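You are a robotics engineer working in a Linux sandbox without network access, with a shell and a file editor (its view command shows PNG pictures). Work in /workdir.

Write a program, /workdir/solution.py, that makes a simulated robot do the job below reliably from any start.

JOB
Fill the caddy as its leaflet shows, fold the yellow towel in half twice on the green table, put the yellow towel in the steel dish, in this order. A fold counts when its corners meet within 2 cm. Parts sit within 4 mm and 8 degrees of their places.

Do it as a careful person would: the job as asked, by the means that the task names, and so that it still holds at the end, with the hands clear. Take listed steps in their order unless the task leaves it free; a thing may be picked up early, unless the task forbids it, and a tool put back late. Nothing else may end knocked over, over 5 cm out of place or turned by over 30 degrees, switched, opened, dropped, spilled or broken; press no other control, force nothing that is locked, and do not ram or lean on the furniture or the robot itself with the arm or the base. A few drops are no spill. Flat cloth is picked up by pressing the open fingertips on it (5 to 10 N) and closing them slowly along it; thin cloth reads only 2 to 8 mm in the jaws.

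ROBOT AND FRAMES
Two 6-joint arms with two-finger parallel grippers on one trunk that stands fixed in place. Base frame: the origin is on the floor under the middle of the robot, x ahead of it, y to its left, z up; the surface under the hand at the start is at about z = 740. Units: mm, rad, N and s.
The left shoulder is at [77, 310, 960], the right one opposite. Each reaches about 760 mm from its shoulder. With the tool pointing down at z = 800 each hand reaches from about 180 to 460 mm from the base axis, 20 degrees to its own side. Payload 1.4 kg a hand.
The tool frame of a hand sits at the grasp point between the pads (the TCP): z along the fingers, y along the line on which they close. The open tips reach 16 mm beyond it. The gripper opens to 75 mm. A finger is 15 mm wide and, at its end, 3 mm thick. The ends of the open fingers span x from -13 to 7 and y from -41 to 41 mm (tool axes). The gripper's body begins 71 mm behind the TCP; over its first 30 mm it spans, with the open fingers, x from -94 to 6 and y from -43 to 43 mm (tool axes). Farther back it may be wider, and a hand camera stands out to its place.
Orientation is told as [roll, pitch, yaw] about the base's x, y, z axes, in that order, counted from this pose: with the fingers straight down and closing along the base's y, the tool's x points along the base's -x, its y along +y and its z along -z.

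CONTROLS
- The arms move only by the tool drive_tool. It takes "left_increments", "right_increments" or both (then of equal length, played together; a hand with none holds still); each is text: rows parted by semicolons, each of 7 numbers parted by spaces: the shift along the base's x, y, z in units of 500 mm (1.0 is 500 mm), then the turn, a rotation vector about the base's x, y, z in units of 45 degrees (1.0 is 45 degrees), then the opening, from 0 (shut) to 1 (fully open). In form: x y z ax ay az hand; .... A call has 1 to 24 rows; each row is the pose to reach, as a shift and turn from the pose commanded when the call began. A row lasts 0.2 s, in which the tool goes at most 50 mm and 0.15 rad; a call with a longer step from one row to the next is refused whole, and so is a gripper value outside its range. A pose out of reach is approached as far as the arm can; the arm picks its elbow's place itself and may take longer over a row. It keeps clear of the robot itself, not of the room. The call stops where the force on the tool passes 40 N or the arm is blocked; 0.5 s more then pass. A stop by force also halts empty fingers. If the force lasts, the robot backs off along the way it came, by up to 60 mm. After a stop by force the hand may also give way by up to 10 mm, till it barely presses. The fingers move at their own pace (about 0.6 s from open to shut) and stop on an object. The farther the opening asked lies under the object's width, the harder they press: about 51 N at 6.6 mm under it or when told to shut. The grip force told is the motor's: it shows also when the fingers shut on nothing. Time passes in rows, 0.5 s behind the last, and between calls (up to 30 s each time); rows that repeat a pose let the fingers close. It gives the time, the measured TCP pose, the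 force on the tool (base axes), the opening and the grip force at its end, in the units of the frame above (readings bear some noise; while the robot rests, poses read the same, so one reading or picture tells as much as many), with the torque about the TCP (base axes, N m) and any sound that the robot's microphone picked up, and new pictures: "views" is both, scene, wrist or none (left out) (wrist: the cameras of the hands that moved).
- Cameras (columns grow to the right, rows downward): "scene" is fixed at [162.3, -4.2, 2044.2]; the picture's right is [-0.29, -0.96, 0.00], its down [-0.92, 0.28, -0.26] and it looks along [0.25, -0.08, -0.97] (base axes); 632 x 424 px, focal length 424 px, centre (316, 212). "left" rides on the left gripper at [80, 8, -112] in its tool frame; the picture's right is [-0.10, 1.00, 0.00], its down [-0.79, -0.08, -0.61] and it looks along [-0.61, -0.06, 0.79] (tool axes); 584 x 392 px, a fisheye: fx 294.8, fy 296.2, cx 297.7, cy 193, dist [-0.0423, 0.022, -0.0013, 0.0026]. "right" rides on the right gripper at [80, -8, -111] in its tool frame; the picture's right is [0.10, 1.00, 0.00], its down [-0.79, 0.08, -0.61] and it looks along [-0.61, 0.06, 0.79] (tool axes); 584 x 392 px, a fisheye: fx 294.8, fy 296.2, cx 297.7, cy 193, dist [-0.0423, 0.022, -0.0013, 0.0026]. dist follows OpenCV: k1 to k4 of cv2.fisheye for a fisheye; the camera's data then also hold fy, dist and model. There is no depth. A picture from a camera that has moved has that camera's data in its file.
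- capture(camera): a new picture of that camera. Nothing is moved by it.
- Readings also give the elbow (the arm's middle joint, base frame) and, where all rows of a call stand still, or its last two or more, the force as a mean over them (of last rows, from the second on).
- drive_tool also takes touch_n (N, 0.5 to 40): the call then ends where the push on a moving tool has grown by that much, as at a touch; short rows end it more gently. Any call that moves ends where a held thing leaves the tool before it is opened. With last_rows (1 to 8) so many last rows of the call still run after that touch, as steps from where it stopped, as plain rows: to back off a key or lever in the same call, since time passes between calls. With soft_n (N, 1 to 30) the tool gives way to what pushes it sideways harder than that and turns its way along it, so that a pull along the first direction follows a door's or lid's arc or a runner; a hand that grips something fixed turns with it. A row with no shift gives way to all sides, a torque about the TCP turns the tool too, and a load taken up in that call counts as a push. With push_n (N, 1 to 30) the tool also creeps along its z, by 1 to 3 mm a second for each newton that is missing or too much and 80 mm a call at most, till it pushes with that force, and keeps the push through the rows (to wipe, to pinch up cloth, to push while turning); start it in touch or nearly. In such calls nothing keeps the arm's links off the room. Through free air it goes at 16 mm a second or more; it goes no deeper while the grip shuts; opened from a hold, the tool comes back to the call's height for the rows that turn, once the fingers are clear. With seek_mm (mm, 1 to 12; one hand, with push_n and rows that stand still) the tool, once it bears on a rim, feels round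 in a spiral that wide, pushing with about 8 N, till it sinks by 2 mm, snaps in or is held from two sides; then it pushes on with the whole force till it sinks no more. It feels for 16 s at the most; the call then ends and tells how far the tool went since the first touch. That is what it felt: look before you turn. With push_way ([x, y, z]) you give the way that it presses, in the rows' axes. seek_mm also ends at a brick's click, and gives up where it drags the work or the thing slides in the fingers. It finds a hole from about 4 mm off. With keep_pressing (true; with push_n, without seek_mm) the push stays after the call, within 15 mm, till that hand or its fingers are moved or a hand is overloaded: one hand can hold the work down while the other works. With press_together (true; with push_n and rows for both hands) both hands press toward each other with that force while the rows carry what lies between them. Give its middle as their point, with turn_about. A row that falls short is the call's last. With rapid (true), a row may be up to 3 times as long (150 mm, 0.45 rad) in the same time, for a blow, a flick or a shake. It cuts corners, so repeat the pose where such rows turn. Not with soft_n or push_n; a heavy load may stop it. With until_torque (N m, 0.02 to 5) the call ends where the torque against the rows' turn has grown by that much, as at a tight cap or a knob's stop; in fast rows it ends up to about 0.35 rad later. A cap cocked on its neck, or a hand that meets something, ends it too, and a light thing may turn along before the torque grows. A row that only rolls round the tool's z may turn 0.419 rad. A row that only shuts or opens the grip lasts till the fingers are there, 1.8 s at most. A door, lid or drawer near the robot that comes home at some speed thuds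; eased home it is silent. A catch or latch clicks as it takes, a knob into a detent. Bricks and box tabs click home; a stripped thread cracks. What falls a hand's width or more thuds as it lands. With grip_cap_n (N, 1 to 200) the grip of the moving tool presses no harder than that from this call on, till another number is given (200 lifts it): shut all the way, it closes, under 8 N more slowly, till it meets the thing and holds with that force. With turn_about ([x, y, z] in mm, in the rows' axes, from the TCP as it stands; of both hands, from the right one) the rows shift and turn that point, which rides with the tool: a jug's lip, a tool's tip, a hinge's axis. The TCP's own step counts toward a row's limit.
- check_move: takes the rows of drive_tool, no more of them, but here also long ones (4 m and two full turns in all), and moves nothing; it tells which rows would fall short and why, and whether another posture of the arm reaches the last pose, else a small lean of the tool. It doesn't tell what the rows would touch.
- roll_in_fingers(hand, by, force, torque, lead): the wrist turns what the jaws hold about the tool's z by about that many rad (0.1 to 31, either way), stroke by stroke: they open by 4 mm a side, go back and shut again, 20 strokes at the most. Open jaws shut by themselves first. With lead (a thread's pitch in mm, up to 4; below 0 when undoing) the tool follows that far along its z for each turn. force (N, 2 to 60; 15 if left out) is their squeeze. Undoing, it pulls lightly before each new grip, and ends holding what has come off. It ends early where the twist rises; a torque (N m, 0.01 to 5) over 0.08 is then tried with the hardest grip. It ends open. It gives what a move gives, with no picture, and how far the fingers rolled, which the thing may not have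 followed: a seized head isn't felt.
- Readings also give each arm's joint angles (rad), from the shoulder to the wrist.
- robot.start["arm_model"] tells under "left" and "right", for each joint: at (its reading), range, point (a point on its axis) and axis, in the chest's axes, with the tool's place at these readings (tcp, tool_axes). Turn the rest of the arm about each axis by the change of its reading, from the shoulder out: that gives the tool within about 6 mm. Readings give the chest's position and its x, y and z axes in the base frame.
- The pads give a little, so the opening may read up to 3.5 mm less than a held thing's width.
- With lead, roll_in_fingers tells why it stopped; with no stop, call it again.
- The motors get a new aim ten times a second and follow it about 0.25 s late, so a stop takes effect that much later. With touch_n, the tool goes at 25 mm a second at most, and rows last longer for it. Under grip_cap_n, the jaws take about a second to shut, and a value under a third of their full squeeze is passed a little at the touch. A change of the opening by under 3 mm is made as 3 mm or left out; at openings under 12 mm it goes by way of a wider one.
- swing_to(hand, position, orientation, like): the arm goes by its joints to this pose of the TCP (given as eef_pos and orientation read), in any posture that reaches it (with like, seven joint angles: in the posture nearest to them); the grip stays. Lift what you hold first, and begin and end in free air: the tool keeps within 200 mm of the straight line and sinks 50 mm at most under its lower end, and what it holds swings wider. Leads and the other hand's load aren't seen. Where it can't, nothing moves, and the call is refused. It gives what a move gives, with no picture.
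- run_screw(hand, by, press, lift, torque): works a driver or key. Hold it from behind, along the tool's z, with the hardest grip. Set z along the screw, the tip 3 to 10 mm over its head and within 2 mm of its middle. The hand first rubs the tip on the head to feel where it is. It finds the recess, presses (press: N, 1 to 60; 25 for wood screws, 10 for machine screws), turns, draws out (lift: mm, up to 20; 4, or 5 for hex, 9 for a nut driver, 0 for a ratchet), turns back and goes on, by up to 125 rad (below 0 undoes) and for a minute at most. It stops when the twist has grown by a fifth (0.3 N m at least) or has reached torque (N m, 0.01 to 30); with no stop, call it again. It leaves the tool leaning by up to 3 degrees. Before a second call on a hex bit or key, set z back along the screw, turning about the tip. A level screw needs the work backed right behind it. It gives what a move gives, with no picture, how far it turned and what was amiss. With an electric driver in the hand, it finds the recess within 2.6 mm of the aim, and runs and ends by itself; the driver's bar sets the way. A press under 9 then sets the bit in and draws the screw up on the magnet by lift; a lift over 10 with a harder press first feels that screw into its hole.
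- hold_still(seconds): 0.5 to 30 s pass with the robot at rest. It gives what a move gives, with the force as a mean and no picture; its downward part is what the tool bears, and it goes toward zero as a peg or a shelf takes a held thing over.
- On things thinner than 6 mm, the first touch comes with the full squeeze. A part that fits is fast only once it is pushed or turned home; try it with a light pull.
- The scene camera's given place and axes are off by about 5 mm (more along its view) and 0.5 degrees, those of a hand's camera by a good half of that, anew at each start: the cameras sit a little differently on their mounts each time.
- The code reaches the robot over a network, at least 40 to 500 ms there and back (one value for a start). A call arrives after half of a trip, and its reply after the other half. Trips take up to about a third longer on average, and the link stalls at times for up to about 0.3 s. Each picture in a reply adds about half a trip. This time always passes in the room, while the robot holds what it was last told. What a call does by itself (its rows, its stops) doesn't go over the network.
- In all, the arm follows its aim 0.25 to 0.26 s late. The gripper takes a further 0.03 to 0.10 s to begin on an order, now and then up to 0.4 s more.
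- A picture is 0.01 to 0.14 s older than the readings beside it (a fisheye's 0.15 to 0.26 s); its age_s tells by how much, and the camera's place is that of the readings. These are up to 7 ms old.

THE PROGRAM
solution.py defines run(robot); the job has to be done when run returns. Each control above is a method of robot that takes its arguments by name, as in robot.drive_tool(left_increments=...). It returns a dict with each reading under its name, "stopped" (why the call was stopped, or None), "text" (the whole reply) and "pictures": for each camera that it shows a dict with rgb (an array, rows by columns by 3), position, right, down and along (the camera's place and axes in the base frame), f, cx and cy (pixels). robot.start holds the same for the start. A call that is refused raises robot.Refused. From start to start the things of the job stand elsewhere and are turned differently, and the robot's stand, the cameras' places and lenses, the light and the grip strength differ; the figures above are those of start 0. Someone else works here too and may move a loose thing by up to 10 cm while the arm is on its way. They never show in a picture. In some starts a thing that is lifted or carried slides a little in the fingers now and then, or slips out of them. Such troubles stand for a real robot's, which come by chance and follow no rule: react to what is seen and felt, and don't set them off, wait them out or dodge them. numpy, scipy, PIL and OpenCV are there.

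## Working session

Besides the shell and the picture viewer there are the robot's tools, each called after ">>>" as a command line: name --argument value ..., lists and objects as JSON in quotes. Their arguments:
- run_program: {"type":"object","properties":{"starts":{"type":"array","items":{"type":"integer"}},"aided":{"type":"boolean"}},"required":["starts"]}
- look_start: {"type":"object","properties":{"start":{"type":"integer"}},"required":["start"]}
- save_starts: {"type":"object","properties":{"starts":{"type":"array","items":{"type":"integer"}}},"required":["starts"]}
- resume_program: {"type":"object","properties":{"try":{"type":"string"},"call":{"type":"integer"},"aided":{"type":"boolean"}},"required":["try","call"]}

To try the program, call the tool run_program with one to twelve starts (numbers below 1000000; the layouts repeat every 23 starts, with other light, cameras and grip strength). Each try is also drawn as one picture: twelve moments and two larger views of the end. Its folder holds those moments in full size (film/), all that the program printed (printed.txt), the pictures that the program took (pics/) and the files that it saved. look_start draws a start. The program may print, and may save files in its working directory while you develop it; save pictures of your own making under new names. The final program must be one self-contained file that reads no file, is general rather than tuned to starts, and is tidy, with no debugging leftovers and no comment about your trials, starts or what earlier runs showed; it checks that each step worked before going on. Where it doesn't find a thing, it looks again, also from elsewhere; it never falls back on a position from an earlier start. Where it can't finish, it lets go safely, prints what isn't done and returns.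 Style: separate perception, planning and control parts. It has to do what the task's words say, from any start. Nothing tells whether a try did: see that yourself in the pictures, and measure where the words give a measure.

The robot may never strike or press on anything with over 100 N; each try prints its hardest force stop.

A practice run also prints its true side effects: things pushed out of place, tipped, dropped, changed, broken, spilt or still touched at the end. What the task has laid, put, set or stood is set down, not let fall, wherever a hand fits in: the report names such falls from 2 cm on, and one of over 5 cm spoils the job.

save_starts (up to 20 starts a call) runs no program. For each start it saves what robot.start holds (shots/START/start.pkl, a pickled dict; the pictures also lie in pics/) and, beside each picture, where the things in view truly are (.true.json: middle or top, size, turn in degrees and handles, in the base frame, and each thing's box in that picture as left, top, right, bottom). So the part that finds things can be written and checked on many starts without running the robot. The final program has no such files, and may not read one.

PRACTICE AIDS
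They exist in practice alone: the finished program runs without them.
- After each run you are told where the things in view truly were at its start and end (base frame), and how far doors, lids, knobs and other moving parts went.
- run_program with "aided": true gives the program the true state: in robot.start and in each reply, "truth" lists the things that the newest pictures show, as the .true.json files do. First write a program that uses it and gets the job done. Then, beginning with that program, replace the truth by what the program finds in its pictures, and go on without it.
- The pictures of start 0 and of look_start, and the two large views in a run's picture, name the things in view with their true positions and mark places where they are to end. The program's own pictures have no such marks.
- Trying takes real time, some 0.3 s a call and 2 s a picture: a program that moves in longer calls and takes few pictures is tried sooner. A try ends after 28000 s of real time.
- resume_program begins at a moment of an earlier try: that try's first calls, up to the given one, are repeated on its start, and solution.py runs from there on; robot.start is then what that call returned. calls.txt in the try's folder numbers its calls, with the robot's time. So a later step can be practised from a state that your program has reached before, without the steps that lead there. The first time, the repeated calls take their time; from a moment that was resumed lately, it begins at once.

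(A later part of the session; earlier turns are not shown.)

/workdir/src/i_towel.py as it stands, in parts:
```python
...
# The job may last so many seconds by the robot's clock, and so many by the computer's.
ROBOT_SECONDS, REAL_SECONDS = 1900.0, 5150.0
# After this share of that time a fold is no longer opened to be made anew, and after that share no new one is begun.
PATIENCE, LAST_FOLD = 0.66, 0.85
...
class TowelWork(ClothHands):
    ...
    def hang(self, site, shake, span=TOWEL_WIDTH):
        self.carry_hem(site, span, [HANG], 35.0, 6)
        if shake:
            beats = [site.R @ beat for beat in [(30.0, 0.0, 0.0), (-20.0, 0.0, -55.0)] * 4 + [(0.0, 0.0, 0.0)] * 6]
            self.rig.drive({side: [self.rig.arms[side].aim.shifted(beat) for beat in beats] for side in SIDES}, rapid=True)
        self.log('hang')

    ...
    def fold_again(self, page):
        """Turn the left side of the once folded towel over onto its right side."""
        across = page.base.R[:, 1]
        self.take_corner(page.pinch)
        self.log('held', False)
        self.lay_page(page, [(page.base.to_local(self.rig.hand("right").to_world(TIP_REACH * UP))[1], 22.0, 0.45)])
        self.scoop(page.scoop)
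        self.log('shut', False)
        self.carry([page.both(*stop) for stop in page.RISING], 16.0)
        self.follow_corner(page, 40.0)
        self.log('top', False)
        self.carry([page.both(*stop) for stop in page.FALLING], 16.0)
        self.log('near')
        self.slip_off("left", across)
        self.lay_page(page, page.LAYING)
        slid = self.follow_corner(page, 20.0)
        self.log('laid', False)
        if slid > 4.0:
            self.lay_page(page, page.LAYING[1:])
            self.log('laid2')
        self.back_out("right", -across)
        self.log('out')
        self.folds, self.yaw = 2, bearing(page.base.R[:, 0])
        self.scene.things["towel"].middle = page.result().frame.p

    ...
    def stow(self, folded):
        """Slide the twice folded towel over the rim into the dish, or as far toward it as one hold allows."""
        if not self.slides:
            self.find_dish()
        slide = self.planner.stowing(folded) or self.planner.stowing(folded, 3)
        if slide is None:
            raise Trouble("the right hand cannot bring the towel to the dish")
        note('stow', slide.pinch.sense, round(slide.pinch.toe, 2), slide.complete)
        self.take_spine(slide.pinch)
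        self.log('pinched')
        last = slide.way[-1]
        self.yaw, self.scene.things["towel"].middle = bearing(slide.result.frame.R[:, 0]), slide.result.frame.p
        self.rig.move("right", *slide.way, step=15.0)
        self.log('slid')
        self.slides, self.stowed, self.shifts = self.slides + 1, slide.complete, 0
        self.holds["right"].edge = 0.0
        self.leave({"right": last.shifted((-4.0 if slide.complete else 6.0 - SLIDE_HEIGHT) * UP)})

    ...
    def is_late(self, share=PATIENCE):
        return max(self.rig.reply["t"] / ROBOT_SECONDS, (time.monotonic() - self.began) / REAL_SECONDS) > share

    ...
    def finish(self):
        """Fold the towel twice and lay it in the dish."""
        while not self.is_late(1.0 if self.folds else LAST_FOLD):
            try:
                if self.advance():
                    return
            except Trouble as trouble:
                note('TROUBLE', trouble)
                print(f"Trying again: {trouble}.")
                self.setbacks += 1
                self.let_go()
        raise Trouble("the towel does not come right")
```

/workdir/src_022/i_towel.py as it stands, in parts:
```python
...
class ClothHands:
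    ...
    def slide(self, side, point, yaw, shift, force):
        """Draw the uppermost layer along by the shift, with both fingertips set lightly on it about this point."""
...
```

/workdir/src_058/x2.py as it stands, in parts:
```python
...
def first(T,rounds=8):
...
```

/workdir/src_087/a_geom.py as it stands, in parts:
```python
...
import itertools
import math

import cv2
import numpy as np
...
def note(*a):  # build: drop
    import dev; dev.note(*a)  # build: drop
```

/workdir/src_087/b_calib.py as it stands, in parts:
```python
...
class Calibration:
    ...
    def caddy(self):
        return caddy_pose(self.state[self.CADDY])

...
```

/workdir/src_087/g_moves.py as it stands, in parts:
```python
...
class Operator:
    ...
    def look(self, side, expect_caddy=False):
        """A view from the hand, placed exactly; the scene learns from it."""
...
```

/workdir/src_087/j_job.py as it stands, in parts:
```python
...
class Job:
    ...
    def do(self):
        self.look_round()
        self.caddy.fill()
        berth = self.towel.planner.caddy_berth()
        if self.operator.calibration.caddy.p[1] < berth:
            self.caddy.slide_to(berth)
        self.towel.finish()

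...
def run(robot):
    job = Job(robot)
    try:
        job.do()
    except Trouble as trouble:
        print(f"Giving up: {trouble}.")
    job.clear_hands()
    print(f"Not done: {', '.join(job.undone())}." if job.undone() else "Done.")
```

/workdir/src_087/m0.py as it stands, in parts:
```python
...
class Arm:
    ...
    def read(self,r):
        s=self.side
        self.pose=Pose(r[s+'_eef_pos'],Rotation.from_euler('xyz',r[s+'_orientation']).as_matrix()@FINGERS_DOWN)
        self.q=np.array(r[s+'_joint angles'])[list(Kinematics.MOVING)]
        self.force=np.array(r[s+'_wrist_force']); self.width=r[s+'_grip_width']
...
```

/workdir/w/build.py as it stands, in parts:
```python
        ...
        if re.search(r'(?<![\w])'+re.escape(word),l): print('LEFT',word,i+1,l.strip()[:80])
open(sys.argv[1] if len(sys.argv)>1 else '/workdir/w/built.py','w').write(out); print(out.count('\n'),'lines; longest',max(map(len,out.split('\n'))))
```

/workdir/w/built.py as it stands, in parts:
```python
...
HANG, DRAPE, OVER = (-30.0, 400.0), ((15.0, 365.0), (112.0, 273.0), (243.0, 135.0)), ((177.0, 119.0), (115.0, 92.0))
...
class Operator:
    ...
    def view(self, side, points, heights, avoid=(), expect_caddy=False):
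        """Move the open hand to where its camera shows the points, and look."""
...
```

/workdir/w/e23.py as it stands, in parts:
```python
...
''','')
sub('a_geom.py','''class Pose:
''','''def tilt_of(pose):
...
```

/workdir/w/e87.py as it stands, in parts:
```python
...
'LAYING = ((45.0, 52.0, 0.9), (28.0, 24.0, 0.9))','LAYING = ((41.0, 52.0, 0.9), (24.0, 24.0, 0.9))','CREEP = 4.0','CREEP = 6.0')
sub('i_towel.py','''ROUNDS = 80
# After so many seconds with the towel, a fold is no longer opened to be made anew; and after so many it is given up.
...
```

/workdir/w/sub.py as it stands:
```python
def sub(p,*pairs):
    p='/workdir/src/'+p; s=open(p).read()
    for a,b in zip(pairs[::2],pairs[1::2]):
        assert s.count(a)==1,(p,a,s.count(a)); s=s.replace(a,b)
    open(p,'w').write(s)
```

```bash
cd /workdir; cat > w/e88.py <<'E'
import sys; sys.path.insert(0,'/workdir/w')
from sub import sub
sub('a_geom.py','import math\n','import math\nimport time\n')
sub('i_towel.py','1900.0, 5150.0','1900.0, 5300.0','while not self.is_late(1.0 if self.folds else LAST_FOLD):','while self.setbacks < 15 and not self.is_late(1.0 if self.folds else LAST_FOLD):')
sub('j_job.py','''        job.do()
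    except Trouble as trouble:''','''        job.do()
    except Exception as trouble:  # Whatever has gone wrong, the hands are still to let go safely.''')
E
python w/e88.py; python w/build.py; cat > w/t43.py <<'E'
import sys,dis,builtins,types,ast,re,importlib.util,os,traceback,time
spec=importlib.util.spec_from_file_location('built','/workdir/w/built.py'); B=importlib.util.module_from_spec(spec); spec.loader.exec_module(B)
src=open('/workdir/w/built.py').read()
if len(sys.argv)<2:
    def walk(c):
        for i in dis.get_instructions(c):
            if i.opname=='LOAD_GLOBAL' and i.argval not in vars(B) and not hasattr(builtins,i.argval): print('UNDEFINED',i.argval,c.co_name)
        for k in c.co_consts:
            if isinstance(k,types.CodeType): walk(k)
    walk(compile(src,'b','exec')); T=ast.parse(src)
    defs=[n.name for n in T.body if isinstance(n,(ast.FunctionDef,ast.ClassDef))]+[t.id for n in T.body if isinstance(n,ast.Assign) for x in n.targets for t in ast.walk(x) if isinstance(t,ast.Name)]
    print('DUP',{d for d in defs if defs.count(d)>1})
    defs+=[m.name for n in T.body if isinstance(n,ast.ClassDef) for m in n.body if isinstance(m,ast.FunctionDef)]
    print('UNUSED',[d for d in set(defs) if len(re.findall(r'\b'+d+r'\b',src))<2])
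    stored={n.attr for n in ast.walk(T) if isinstance(n,ast.Attribute) and isinstance(n.ctx,ast.Store)}|set(defs)|{t.id for n in T.body if isinstance(n,ast.ClassDef) for m in n.body if isinstance(m,ast.Assign) for x in m.targets for t in ast.walk(x) if isinstance(t,ast.Name)}
    print('SELF',{n.attr for n in ast.walk(T) if isinstance(n,ast.Attribute) and getattr(n.value,'id','')=='self' and n.attr not in stored})
    for f in ast.walk(T):
        if isinstance(f,ast.FunctionDef):
            st={n.id for n in ast.walk(f) if isinstance(n,ast.Name) and isinstance(n.ctx,ast.Store)}|{a.arg for a in f.args.args}; ld={n.id for n in ast.walk(f) if isinstance(n,ast.Name) and isinstance(n.ctx,ast.Load)}
            if st-ld-{'_','self','cls'}: print('unused local',f.name,f.lineno,st-ld-{'_','self'})
    sys.exit()
sys.path.insert(0,'/workdir/w'); from replay import *
class Stop(BaseException): pass
class R2(Replay):
    def __getattr__(s,name):
        if name.startswith('_'): raise AttributeError(name)
        def call(**kw):
            s.n+=1
            while s.n in s.L and s.L[s.n][1]=='capture' and (name!='capture' or s.L[s.n][2]!=kw): s.n+=1
            if s.n not in s.L or s.L[s.n][1]!=name: raise Stop(f'{s.n} {name}')
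            return {k:v for k,v in s.L[s.n][3].items() if k!='truth'}
        return call
r=R2(sys.argv[1]); r.start={k:v for k,v in r.start.items() if k!='truth'}; t=time.time()
try: B.run(r)
except Stop as e: print('STOP',e,[f.name for f in traceback.extract_tb(e.__traceback__)][2:8])
print(sys.argv[1],r.n,round(time.time()-t))
E
python w/t43.py; mkdir -p /tmp/rp; cd /tmp/rp; (timeout 110 python /workdir/w/t43.py 087_start103 > a.txt 2>&1 &  timeout 110 python /workdir/w/t43.py 087_start104 > b.txt 2>&1; wait); tail -5 a.txt b.txt
```

```text
ONLY LOG d_scene 91
3833 lines; longest 139
DUP set()
UNUSED ['__matmul__', 'on_plane']
SELF {'up'}
unused local colours_at 850 {'eye', 'rays', 'depth'}
unused local push_caddy 3091 {'view'}
tail: option used in invalid context -- 5
```

```bash
cd /workdir; tail -n 6 /tmp/rp/a.txt; tail -n 6 /tmp/rp/b.txt; grep -n "self\.up\b\|\.up = \|\.up,\| up = " w/built.py | head; grep -n "def on_plane" -A6 src/*.py; grep -n "on_plane" src/*.py | head -3; sed -n 848,868p w/built.py; sed -n 3091,3122p w/built.py; grep -n "#" w/built.py | grep -iE "run |start [0-9]|trial|batch|earlier|debug|TODO|showed" | head
```

```text
Trying again: the flask does not go into its seat.
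STOP 269 drive_tool ['do', 'finish', 'advance', 'fold_once', 'carry_hem', 'carry']
087_start103 269 18
STOP 256 drive_tool ['do', 'finish', 'advance', 'fold_once', 'carry_hem', 'carry']
087_start104 256 20
867:        back, up = rot((0.0, -elevation, 0.0))[:, [0, 2]].T
891:        bright = (self.colours[stretches] == MIRROR_COLOUR) & (mirrored @ self.up > 0.0)
src/a_geom.py:217:    def on_plane(self, pixels, z):
src/a_geom.py-218-        rays = self.rays(pixels)
src/a_geom.py-219-        reach = (z - self.pose.p[2]) / np.minimum(rays[..., 2], -1e-3)
src/a_geom.py-220-        return self.pose.p + rays * reach[..., None]
src/a_geom.py-221-
src/a_geom.py-222-
src/a_geom.py-223-def note(*a):  # build: drop
src/a_geom.py:217:    def on_plane(self, pixels, z):
        return depth, self.colours_at(eye, rays, depth, np.where(np.isfinite(depth), depths.argmin(axis=-1), -1))

    def colours_at(self, eye, rays, depth, stretches):
        return self.colours[stretches]

    def curves(self, eye):
        """The rims, and the lines along which the sides turn away from the eye (own frame)."""
        curves = [Curve.circle((0.0, 0.0, z), r, int(2.5 * r) + 8) for r, z in self.corners if r > 0]
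        for (r0, z0), (r1, z1) in zip(self.outside[:-1], self.outside[1:]):
            cosine = (r0 + (r1 - r0) * (eye[2] - z0) / max(z1 - z0, 1e-6)) / math.hypot(eye[0], eye[1])
            for sign in (1.0, -1.0) if abs(cosine) < 1 and z1 - z0 > 2.5 else ():
                spoke = heading(bearing(eye) + sign * math.acos(cosine))
                ends = r0 * spoke + z0 * UP, r1 * spoke + z1 * UP
                curves.append(Curve.line(0.9 * ends[0] + 0.1 * ends[1], 0.1 * ends[0] + 0.9 * ends[1], spoke, 2.5))
        return Curve.join(curves)

    @functools.lru_cache(maxsize=None)
    def spots(self, elevation):
        """Points that a far eye toward +x sees at this elevation, on the body and just beside it, with their colours."""
        back, up = rot((0.0, -elevation, 0.0))[:, [0, 2]].T
        span = 2 * self.radius * abs(math.sin(elevation)) + self.height * math.cos(elevation)
    def push_caddy(self, side, first, last):
        """Slide the filled caddy along the table with the open fingers, and find it at its new place."""
        rig, calibration = self.rig, self.scene.calibration
        planned = calibration.caddy
        self.operator.park(other(side))
        self.operator.go(side, first.shifted(50.0 * UP), PUSH_OPENING, ignore=("towel",))
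        view = self.operator.look(side, expect_caddy=True)
        if np.linalg.norm(calibration.caddy.p - planned.p) > 8.0:
            raise Trouble("the caddy has been moved")
        rig.move(side, first, step=15.0)
        way = unit(last.p - first.p)
        rig.move(side, first.shifted(16.0 * way), step=6.0, rest=0)
        rig.move(side, last, step=11.0)
        rig.settle({side: last}, 4.0, 2)
        hand = rig.hand(side)
        moved = hand @ first.shifted(12.0 * way).inverse() @ planned
        calibration.state[calibration.CADDY] = (*moved.p[:2], bearing(moved.R[:, 0]))
        calibration.loosen_caddy(8.0)
        self.scene.follow_caddy()
        back = hand.shifted(-14.0 * way)
        rig.move(side, back, back.shifted(50.0 * UP), step=12.0)
        self.scene.lost.add("caddy")
        self.find_lost()

    def slide_to(self, y):
        """Slide the filled caddy sideways till its middle is at this y; tells whether it got there."""
        for _ in range(5):
            if abs(self.scene.calibration.caddy.p[1] - y) < 15.0:
                return True
            push = self.planner.caddy_push(y)
            if push is None:
                break
```

```bash
cd /workdir; sed -n '/^class ShinyShape/,/^class [A-Z]/p' src/c_things.py | head -40; grep -n "ShinyShape\|LYING_SHAPES" src/*.py | cut -c1-200; grep -n "def picture" -A10 src/f_rig.py; grep -n "def follow" -A16 src/f_rig.py; sed -n 58,76p src/f_rig.py
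```

```text
class ShinyShape(Shape):
    """A polished body on its side, in which it mirrors the bright room as well as the table."""

    def __init__(self, shape):
        vars(self).update(vars(shape), up=shape.lying(0.0).R[2])

    def colours_at(self, eye, rays, depth, stretches):
        spokes = (eye + rays * np.where(stretches < 0, 0.0, depth)[..., None]) * (1.0, 1.0, 0.0)
        slopes = np.arctan2(*np.diff(self.corners, axis=0).T)[stretches][..., None]
        normals = np.cos(slopes) * line_of_sight(np.zeros(3), spokes)[0] - np.sin(slopes) * UP
        mirrored = rays - 2.0 * np.sum(rays * normals, axis=-1, keepdims=True) * normals
        bright = (self.colours[stretches] == MIRROR_COLOUR) & (mirrored @ self.up > 0.0)
        return np.where(bright, COLOUR_NAMES.index("steel"), self.colours[stretches])


SHAPES = {
    "bowl": Shape((0, 0), (21, 0, "mirror"), (23.5, 4, "mirror"), (23.5, 20, "mirror"), (28.6, 25, "mirror"),
                  (29, 40.8, "mirror"), (27.7, 42.3, "white"), (26, 41.4, "white"), (26, 27, "inside"), (20.5, 22, "inside"),
                  (20.5, 4, "inside"), (0, 4, "inside")),
    "soap": Shape((0, 0), (17, 0, "pink"), (18.6, 2.6, "pink"), (18.6, 23.3, "pink"), (16.7, 26, "pink"), (0, 26, "pink")),
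    "lid": Shape((0, 0), (24.7, 0, "mirror"), (24.7, 5.8, "mirror"), (29.7, 6.2, "mirror"), (29.7, 7, "white"),
                 (6.9, 11.1, "white"), (6.9, 24.2, "brown"), (5.5, 26, "brown"), (0, 26, "brown")),
    "wax": Shape((0, 0), (10.3, 0, "teal"), (10.9, 0.8, "teal"), (10.9, 33.8, "teal"), (9.9, 33.8, "teal"),
                 (9.9, 52.6, "white"), (7.5, 55.9, "white"), (0, 55.9, "white")),
    "oil": Shape((0, 0), (10.8, 0, "blue"), (11.4, 0.9, "blue"), (11.4, 18.2, "blue"), (11.4, 39.9, "cream"),
                 (11.4, 44.6, "blue"), (7.6, 49.8, "blue"), (8.5, 50.4, "yellow"), (8.5, 63.2, "yellow"),
                 (7.9, 63.8, "yellow"), (0, 63.8, "yellow")),
    "talc": Shape((0, 0), (13.2, 0, "steel"), (14, 1.3, "steel"), (14, 19.5, "steel"), (14, 57.5, "mint"),
                  (14, 65.6, "steel"), (14.1, 65.7, "green"), (14.1, 72.9, "green"), (11.8, 75.1, "green"),
                  (0, 75.1, "green")),
    "flask": Shape((0, 0), (17, 0, "amber"), (18, 1.8, "amber"), (18, 21, "amber"), (18, 51.6, "cream"),
                   (18, 60.8, "amber"), (7.8, 72.6, "amber"), (7.8, 75.8, "amber"), (10.4, 76.1, "black"),
                   (10.4, 88.8, "black"), (9.5, 90, "black"), (0, 90, "black")),
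    "brush": Shape((0, 0), (14.1, 0, "black"), (15, 1.4, "black"), (15, 21, "black"), (12.4, 31.8, "black"),
                   (14.1, 40.5, "black"), (12.3, 46.6, "black"), (9.8, 46.8, "black"), (16.7, 80.8, "tan"),
                   (11.2, 88.7, "tan"), (0, 91, "tan")),
}
LYING_SHAPES = {**SHAPES, "bowl": ShinyShape(SHAPES["bowl"])}


src/c_things.py:153:class ShinyShape(Shape):
src/c_things.py:190:LYING_SHAPES = {**SHAPES, "bowl": ShinyShape(SHAPES["bowl"])}
src/c_things.py:344:    if isinstance(solid.shape, ShinyShape):
src/d_scene.py:103:            lying = [Solid(LYING_SHAPES[name], SHAPES[name].lying(yaw)) for yaw in np.radians(np.arange(0.0, 360.0, 15.0))]
src/h_caddy.py:86:        if not isinstance(part.shape, ShinyShape):
152:    def picture(self, side):
153-        """A new view from the resting hand, placed by the arm's model."""
154-        if not self.at_rest:
155-            self.take(self.robot.hold_still(seconds=0.5))
156-            self.at_rest = True
157-        arm = self.arms[side]
158-        picture = self.robot.capture(camera=side)["pictures"][side]
159-        read = Camera(picture).pose @ arm.nominal_mount.inverse()
160-        view = View(side, picture, read, arm.kinematics.inverse(read)[0], arm.width)
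161-        view.mask_hand(self.calibration.mounts[side])
162-        self.calibration.place(view)
110:    def follow(self, ways, step=45.0, turn=0.13, rest=1, openings=None, **options):
111-        """Move the hands through true poses on straight lines; all hands pass their n-th pose together."""
112-        paths = {side: [] for side in ways}
113-        for k in range(max(len(way) for way in ways.values())):
114-            legs = {}
115-            for side, way in ways.items():
116-                start = paths[side][-1] if paths[side] else self.arms[side].aim
117-                legs[side] = (start, self.calibration.reading_for(side, way[min(k, len(way) - 1)]))
118-            count = max(len(straight(start, end, step, turn)) for start, end in legs.values())
119-            for side, (start, end) in legs.items():
120-                paths[side] += [start.toward(end, (n + 1) / count) for n in range(count)]
121-        return self.drive({side: path + path[-1:] * rest for side, path in paths.items()}, openings, **options)
122-
123-    def move(self, side, *way, opening=None, **options):
124-        return self.follow({side: way}, openings=None if opening is None else {side: [opening]}, **options)
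125-
126-    def play(self, side, poses, openings=None):
        return self.calibration.true_tool(side, self.arms[side].read, self.arms[side].q)

    def drive(self, paths, openings=None, **options):
        """Play commanded poses (and openings in mm) row by row; tells whether all rows ran."""
        openings = openings or {}
        count = max(len(rows) for rows in (*paths.values(), *openings.values()))
        for first in range(0, count, MOST_ROWS):
            arguments, ends = {}, {}
            for side in {*paths, *openings}:
                arm = self.arms[side]
                path, widths = paths.get(side, [arm.aim]), openings.get(side, [arm.opening])
                rows = []
                for k in range(first, min(count, first + MOST_ROWS)):
                    pose, width = path[min(k, len(path) - 1)], widths[min(k, len(widths) - 1)]
                    twist = arm.aim.twist_to(pose)
                    numbers = [*twist[:3] / 500, *twist[3:] / (math.pi / 4), np.clip(width / FULL_OPENING, 0, 1)]
                    rows.append(" ".join(f"{number:.5f}" for number in numbers))
                arguments[f"{side}_increments"] = "; ".join(rows)
                ends[arm] = pose, width
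```

```bash
cd /workdir; cat > w/e89.py <<'E'
import sys; sys.path.insert(0,'/workdir/w')
from sub import sub
sub('a_geom.py','''
    def on_plane(self, pixels, z):
        rays = self.rays(pixels)
        reach = (z - self.pose.p[2]) / np.minimum(rays[..., 2], -1e-3)
        return self.pose.p + rays * reach[..., None]
''','')
sub('h_caddy.py','        view = self.operator.look(side, expect_caddy=True)\n        if np.linalg.norm(calibration.caddy.p - planned.p)','        self.operator.look(side, expect_caddy=True)\n        if np.linalg.norm(calibration.caddy.p - planned.p)')
sub('i_towel.py','[HANG], 35.0, 6)','[HANG], 35.0, 6 if shake else 12)','[(0.0, 0.0, 0.0)] * 6]','[(0.0, 0.0, 0.0)] * 12]','page.FALLING], 16.0)','page.FALLING], 16.0, 5)','*slide.way, step=15.0)','*slide.way, step=15.0, rest=4)')
E
python w/e89.py; grep -n "note(.*view" src/h_caddy.py; python w/build.py; sed -i "s/while s.n in s.L and s.L\[s.n\]\[1\]=='capture' and (name!='capture' or s.L\[s.n\]\[2\]!=kw): s.n+=1/if name=='hold_still' and s.L[s.n][1]!=name: s.n-=1; return {k:v for k,v in s.L[max(k for k in s.L if k<=s.n and s.L[k][1]!='capture')][3].items() if k!='truth'}\n            while s.n in s.L and s.L[s.n][1] in('capture','hold_still') and (name!=s.L[s.n][1] or s.L[s.n][2]!=kw): s.n+=1/" w/t43.py; python w/t43.py
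cd /tmp/rp; (timeout 80 python /workdir/w/t43.py 087_start103 > a.txt 2>&1 &  timeout 80 python /workdir/w/t43.py 087_start100 > b.txt 2>&1; wait); tail -n 6 a.txt; tail -n 6 b.txt
```

```text
60:        note('sight', name, share, part.pose.p, planned.pose.p, view.shows_caddy)
103:            note('  grip', scale, share, axes.T @ part.pose.twist_to(fitted.pose) * [1, 1, 1, 57, 57, 57], view.shows_caddy)
133:        note('hover', name, self.foot(side) - middle, view.shows_caddy)
178:        note('seated', name, tight[1], loose[1], miss, tilt_of(part.pose) * 57, view.shows_caddy)
269:        note('push', side, first.p, last.p, view.shows_caddy, calibration.caddy.p - planned.p)
ONLY LOG d_scene 91
3828 lines; longest 139
DUP set()
UNUSED ['__matmul__']
SELF {'up'}
unused local colours_at 845 {'eye', 'depth', 'rays'}
unused local push_caddy 3086 {'view'}
Trying again: the right hand has not arrived.
Trying again: the right hand has not arrived.
Giving up: the towel does not come right.
While clearing the hands, the right hand has not arrived.
Not done: fold the towel once, fold the towel a second time, put the towel in the dish.
087_start103 552 28
Trying again: the bowl has slipped out of the fingers.
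Trying again: the bowl does not go into its seat.
Trying again: the brush does not go into its seat.
Done.
087_start100 482 33
Traceback (most recent call last):
  File "/workdir/w/e89.py", line 9, in <module>
    sub('h_caddy.py','        view = self.operator.look(side, expect_caddy=True)\n        if np.linalg.norm(calibration.caddy.p - planned.p)','        self.operator.look(side, expect_caddy=True)\n        if np.linalg.norm(calibration.caddy.p - planned.p)')
    ~~~^^^^^^^^^^^^^^^^^^^^^^^^^^^^^^^^^^^^^^^^^^^^^^^^^^^^^^^^^^^^^^^^^^^^^^^^^^^^^^^^^^^^^^^^^^^^^^^^^^^^^^^^^^^^^^^^^^^^^^^^^^^^^^^^^^^^^^^^^^^^^^^^^^^^^^^^^^^^^^^^^^^^^^^^^^^^^^^^^^^^^^^^^^^^^^^^^^^^^^^^^^^^^^^^^^^^^^^^^^^^^^^^^^^^^^^^^^^^^^^^^^^^^^^^^
  File "/workdir/w/sub.py", line 4, in sub
    assert s.count(a)==1,(p,a,s.count(a)); s=s.replace(a,b)
           ^^^^^^^^^^^^^
AssertionError: ('/workdir/src/h_caddy.py', '        view = self.operator.look(side, expect_caddy=True)\n        if np.linalg.norm(calibration.caddy.p - planned.p)', 0)
```

```bash
cd /workdir; cat > w/e90.py <<'E'
import sys; sys.path.insert(0,'/workdir/w')
from sub import sub
sub('h_caddy.py',"        view = self.operator.look(side, expect_caddy=True)\n        note('push', side, first.p, last.p, view.shows_caddy, calibration.caddy.p - planned.p)\n",'        self.operator.look(side, expect_caddy=True)\n')
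sub('i_towel.py','[HANG], 35.0, 6)','[HANG], 35.0, 6 if shake else 12)','[(0.0, 0.0, 0.0)] * 6]','[(0.0, 0.0, 0.0)] * 12]','page.FALLING], 16.0)','page.FALLING], 16.0, 5)','*slide.way, step=15.0)','*slide.way, step=15.0, rest=4)')
E
python w/e90.py && python w/build.py && python w/t43.py; grep -n "ROBOT_SECONDS, REAL\|^SKEW\|^MEETING\|LAYING = \|CREEP = \|12 if\|else 12\|rest=4" w/built.py; cd /tmp/rp; timeout 80 python /workdir/w/t43.py 087_start100 2>&1 | tail -n 3; cd /workdir; cp w/built.py solution.py; rm -rf src_088; cp -r src src_088; cp solution.py w/solution_088.py; head -20 solution.py; tail -22 solution.py
```

```text
ONLY LOG d_scene 91
3828 lines; longest 139
DUP set()
UNUSED ['__matmul__']
SELF {'up'}
unused local colours_at 845 {'eye', 'depth', 'rays'}
2064:SKEW = Pose((2.0, -17.5, 0.0), rot_z(5.0 / TOWEL_LENGTH))
2076:    LAYING = ((41.0, 52.0, 0.9), (24.0, 24.0, 0.9))
2078:    CREEP = 6.0
3388:ROBOT_SECONDS, REAL_SECONDS = 1900.0, 5300.0
3392:MEETING = 18.0
3503:        self.carry_hem(site, span, [HANG], 35.0, 6 if shake else 12)
3697:        self.rig.move("right", *slide.way, step=15.0, rest=4)
Trying again: the brush does not go into its seat.
Done.
087_start100 482 31
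"""Fills the shaving caddy as its leaflet shows, folds the yellow towel twice and lays it in the steel dish.

The file has four parts: geometry, perception (calibration, things, towel, scene), planning (free space,
transfers, cloth) and control (arms, caddy, towel, job). Lengths are in mm, angles in rad and forces in N.
"""
import functools
import itertools
import math
import time

import cv2
import numpy as np
from scipy import ndimage, optimize
from scipy.spatial import distance
from scipy.spatial.transform import Rotation

# ======================================================================================
# Geometry
# ======================================================================================
SIDES = ("left", "right")
        """Put down whatever the hands hold and take them out of the way."""
        steps = [functools.partial(self.caddy.set_down, side, load.name) for side, load in self.operator.loads.items() if load]
        for step in (*steps, self.towel.let_go, *(functools.partial(self.operator.park, side) for side in SIDES)):
            try:
                step()
            except Trouble as trouble:
                print(f"While clearing the hands, {trouble}.")

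    def undone(self):
        steps = [f"put the {name} in the caddy" for name in SEATS if name not in self.operator.scene.seated]
        steps += ["fold the towel once", "fold the towel a second time"][self.towel.folds:]
        return steps + ["put the towel in the dish"] * (not self.towel.stowed)


def run(robot):
    job = Job(robot)
    try:
        job.do()
    except Exception as trouble:  # Whatever has gone wrong, the hands are still to let go safely.
        print(f"Giving up: {trouble}.")
    job.clear_hands()
    print(f"Not done: {', '.join(job.undone())}." if job.undone() else "Done.")
```

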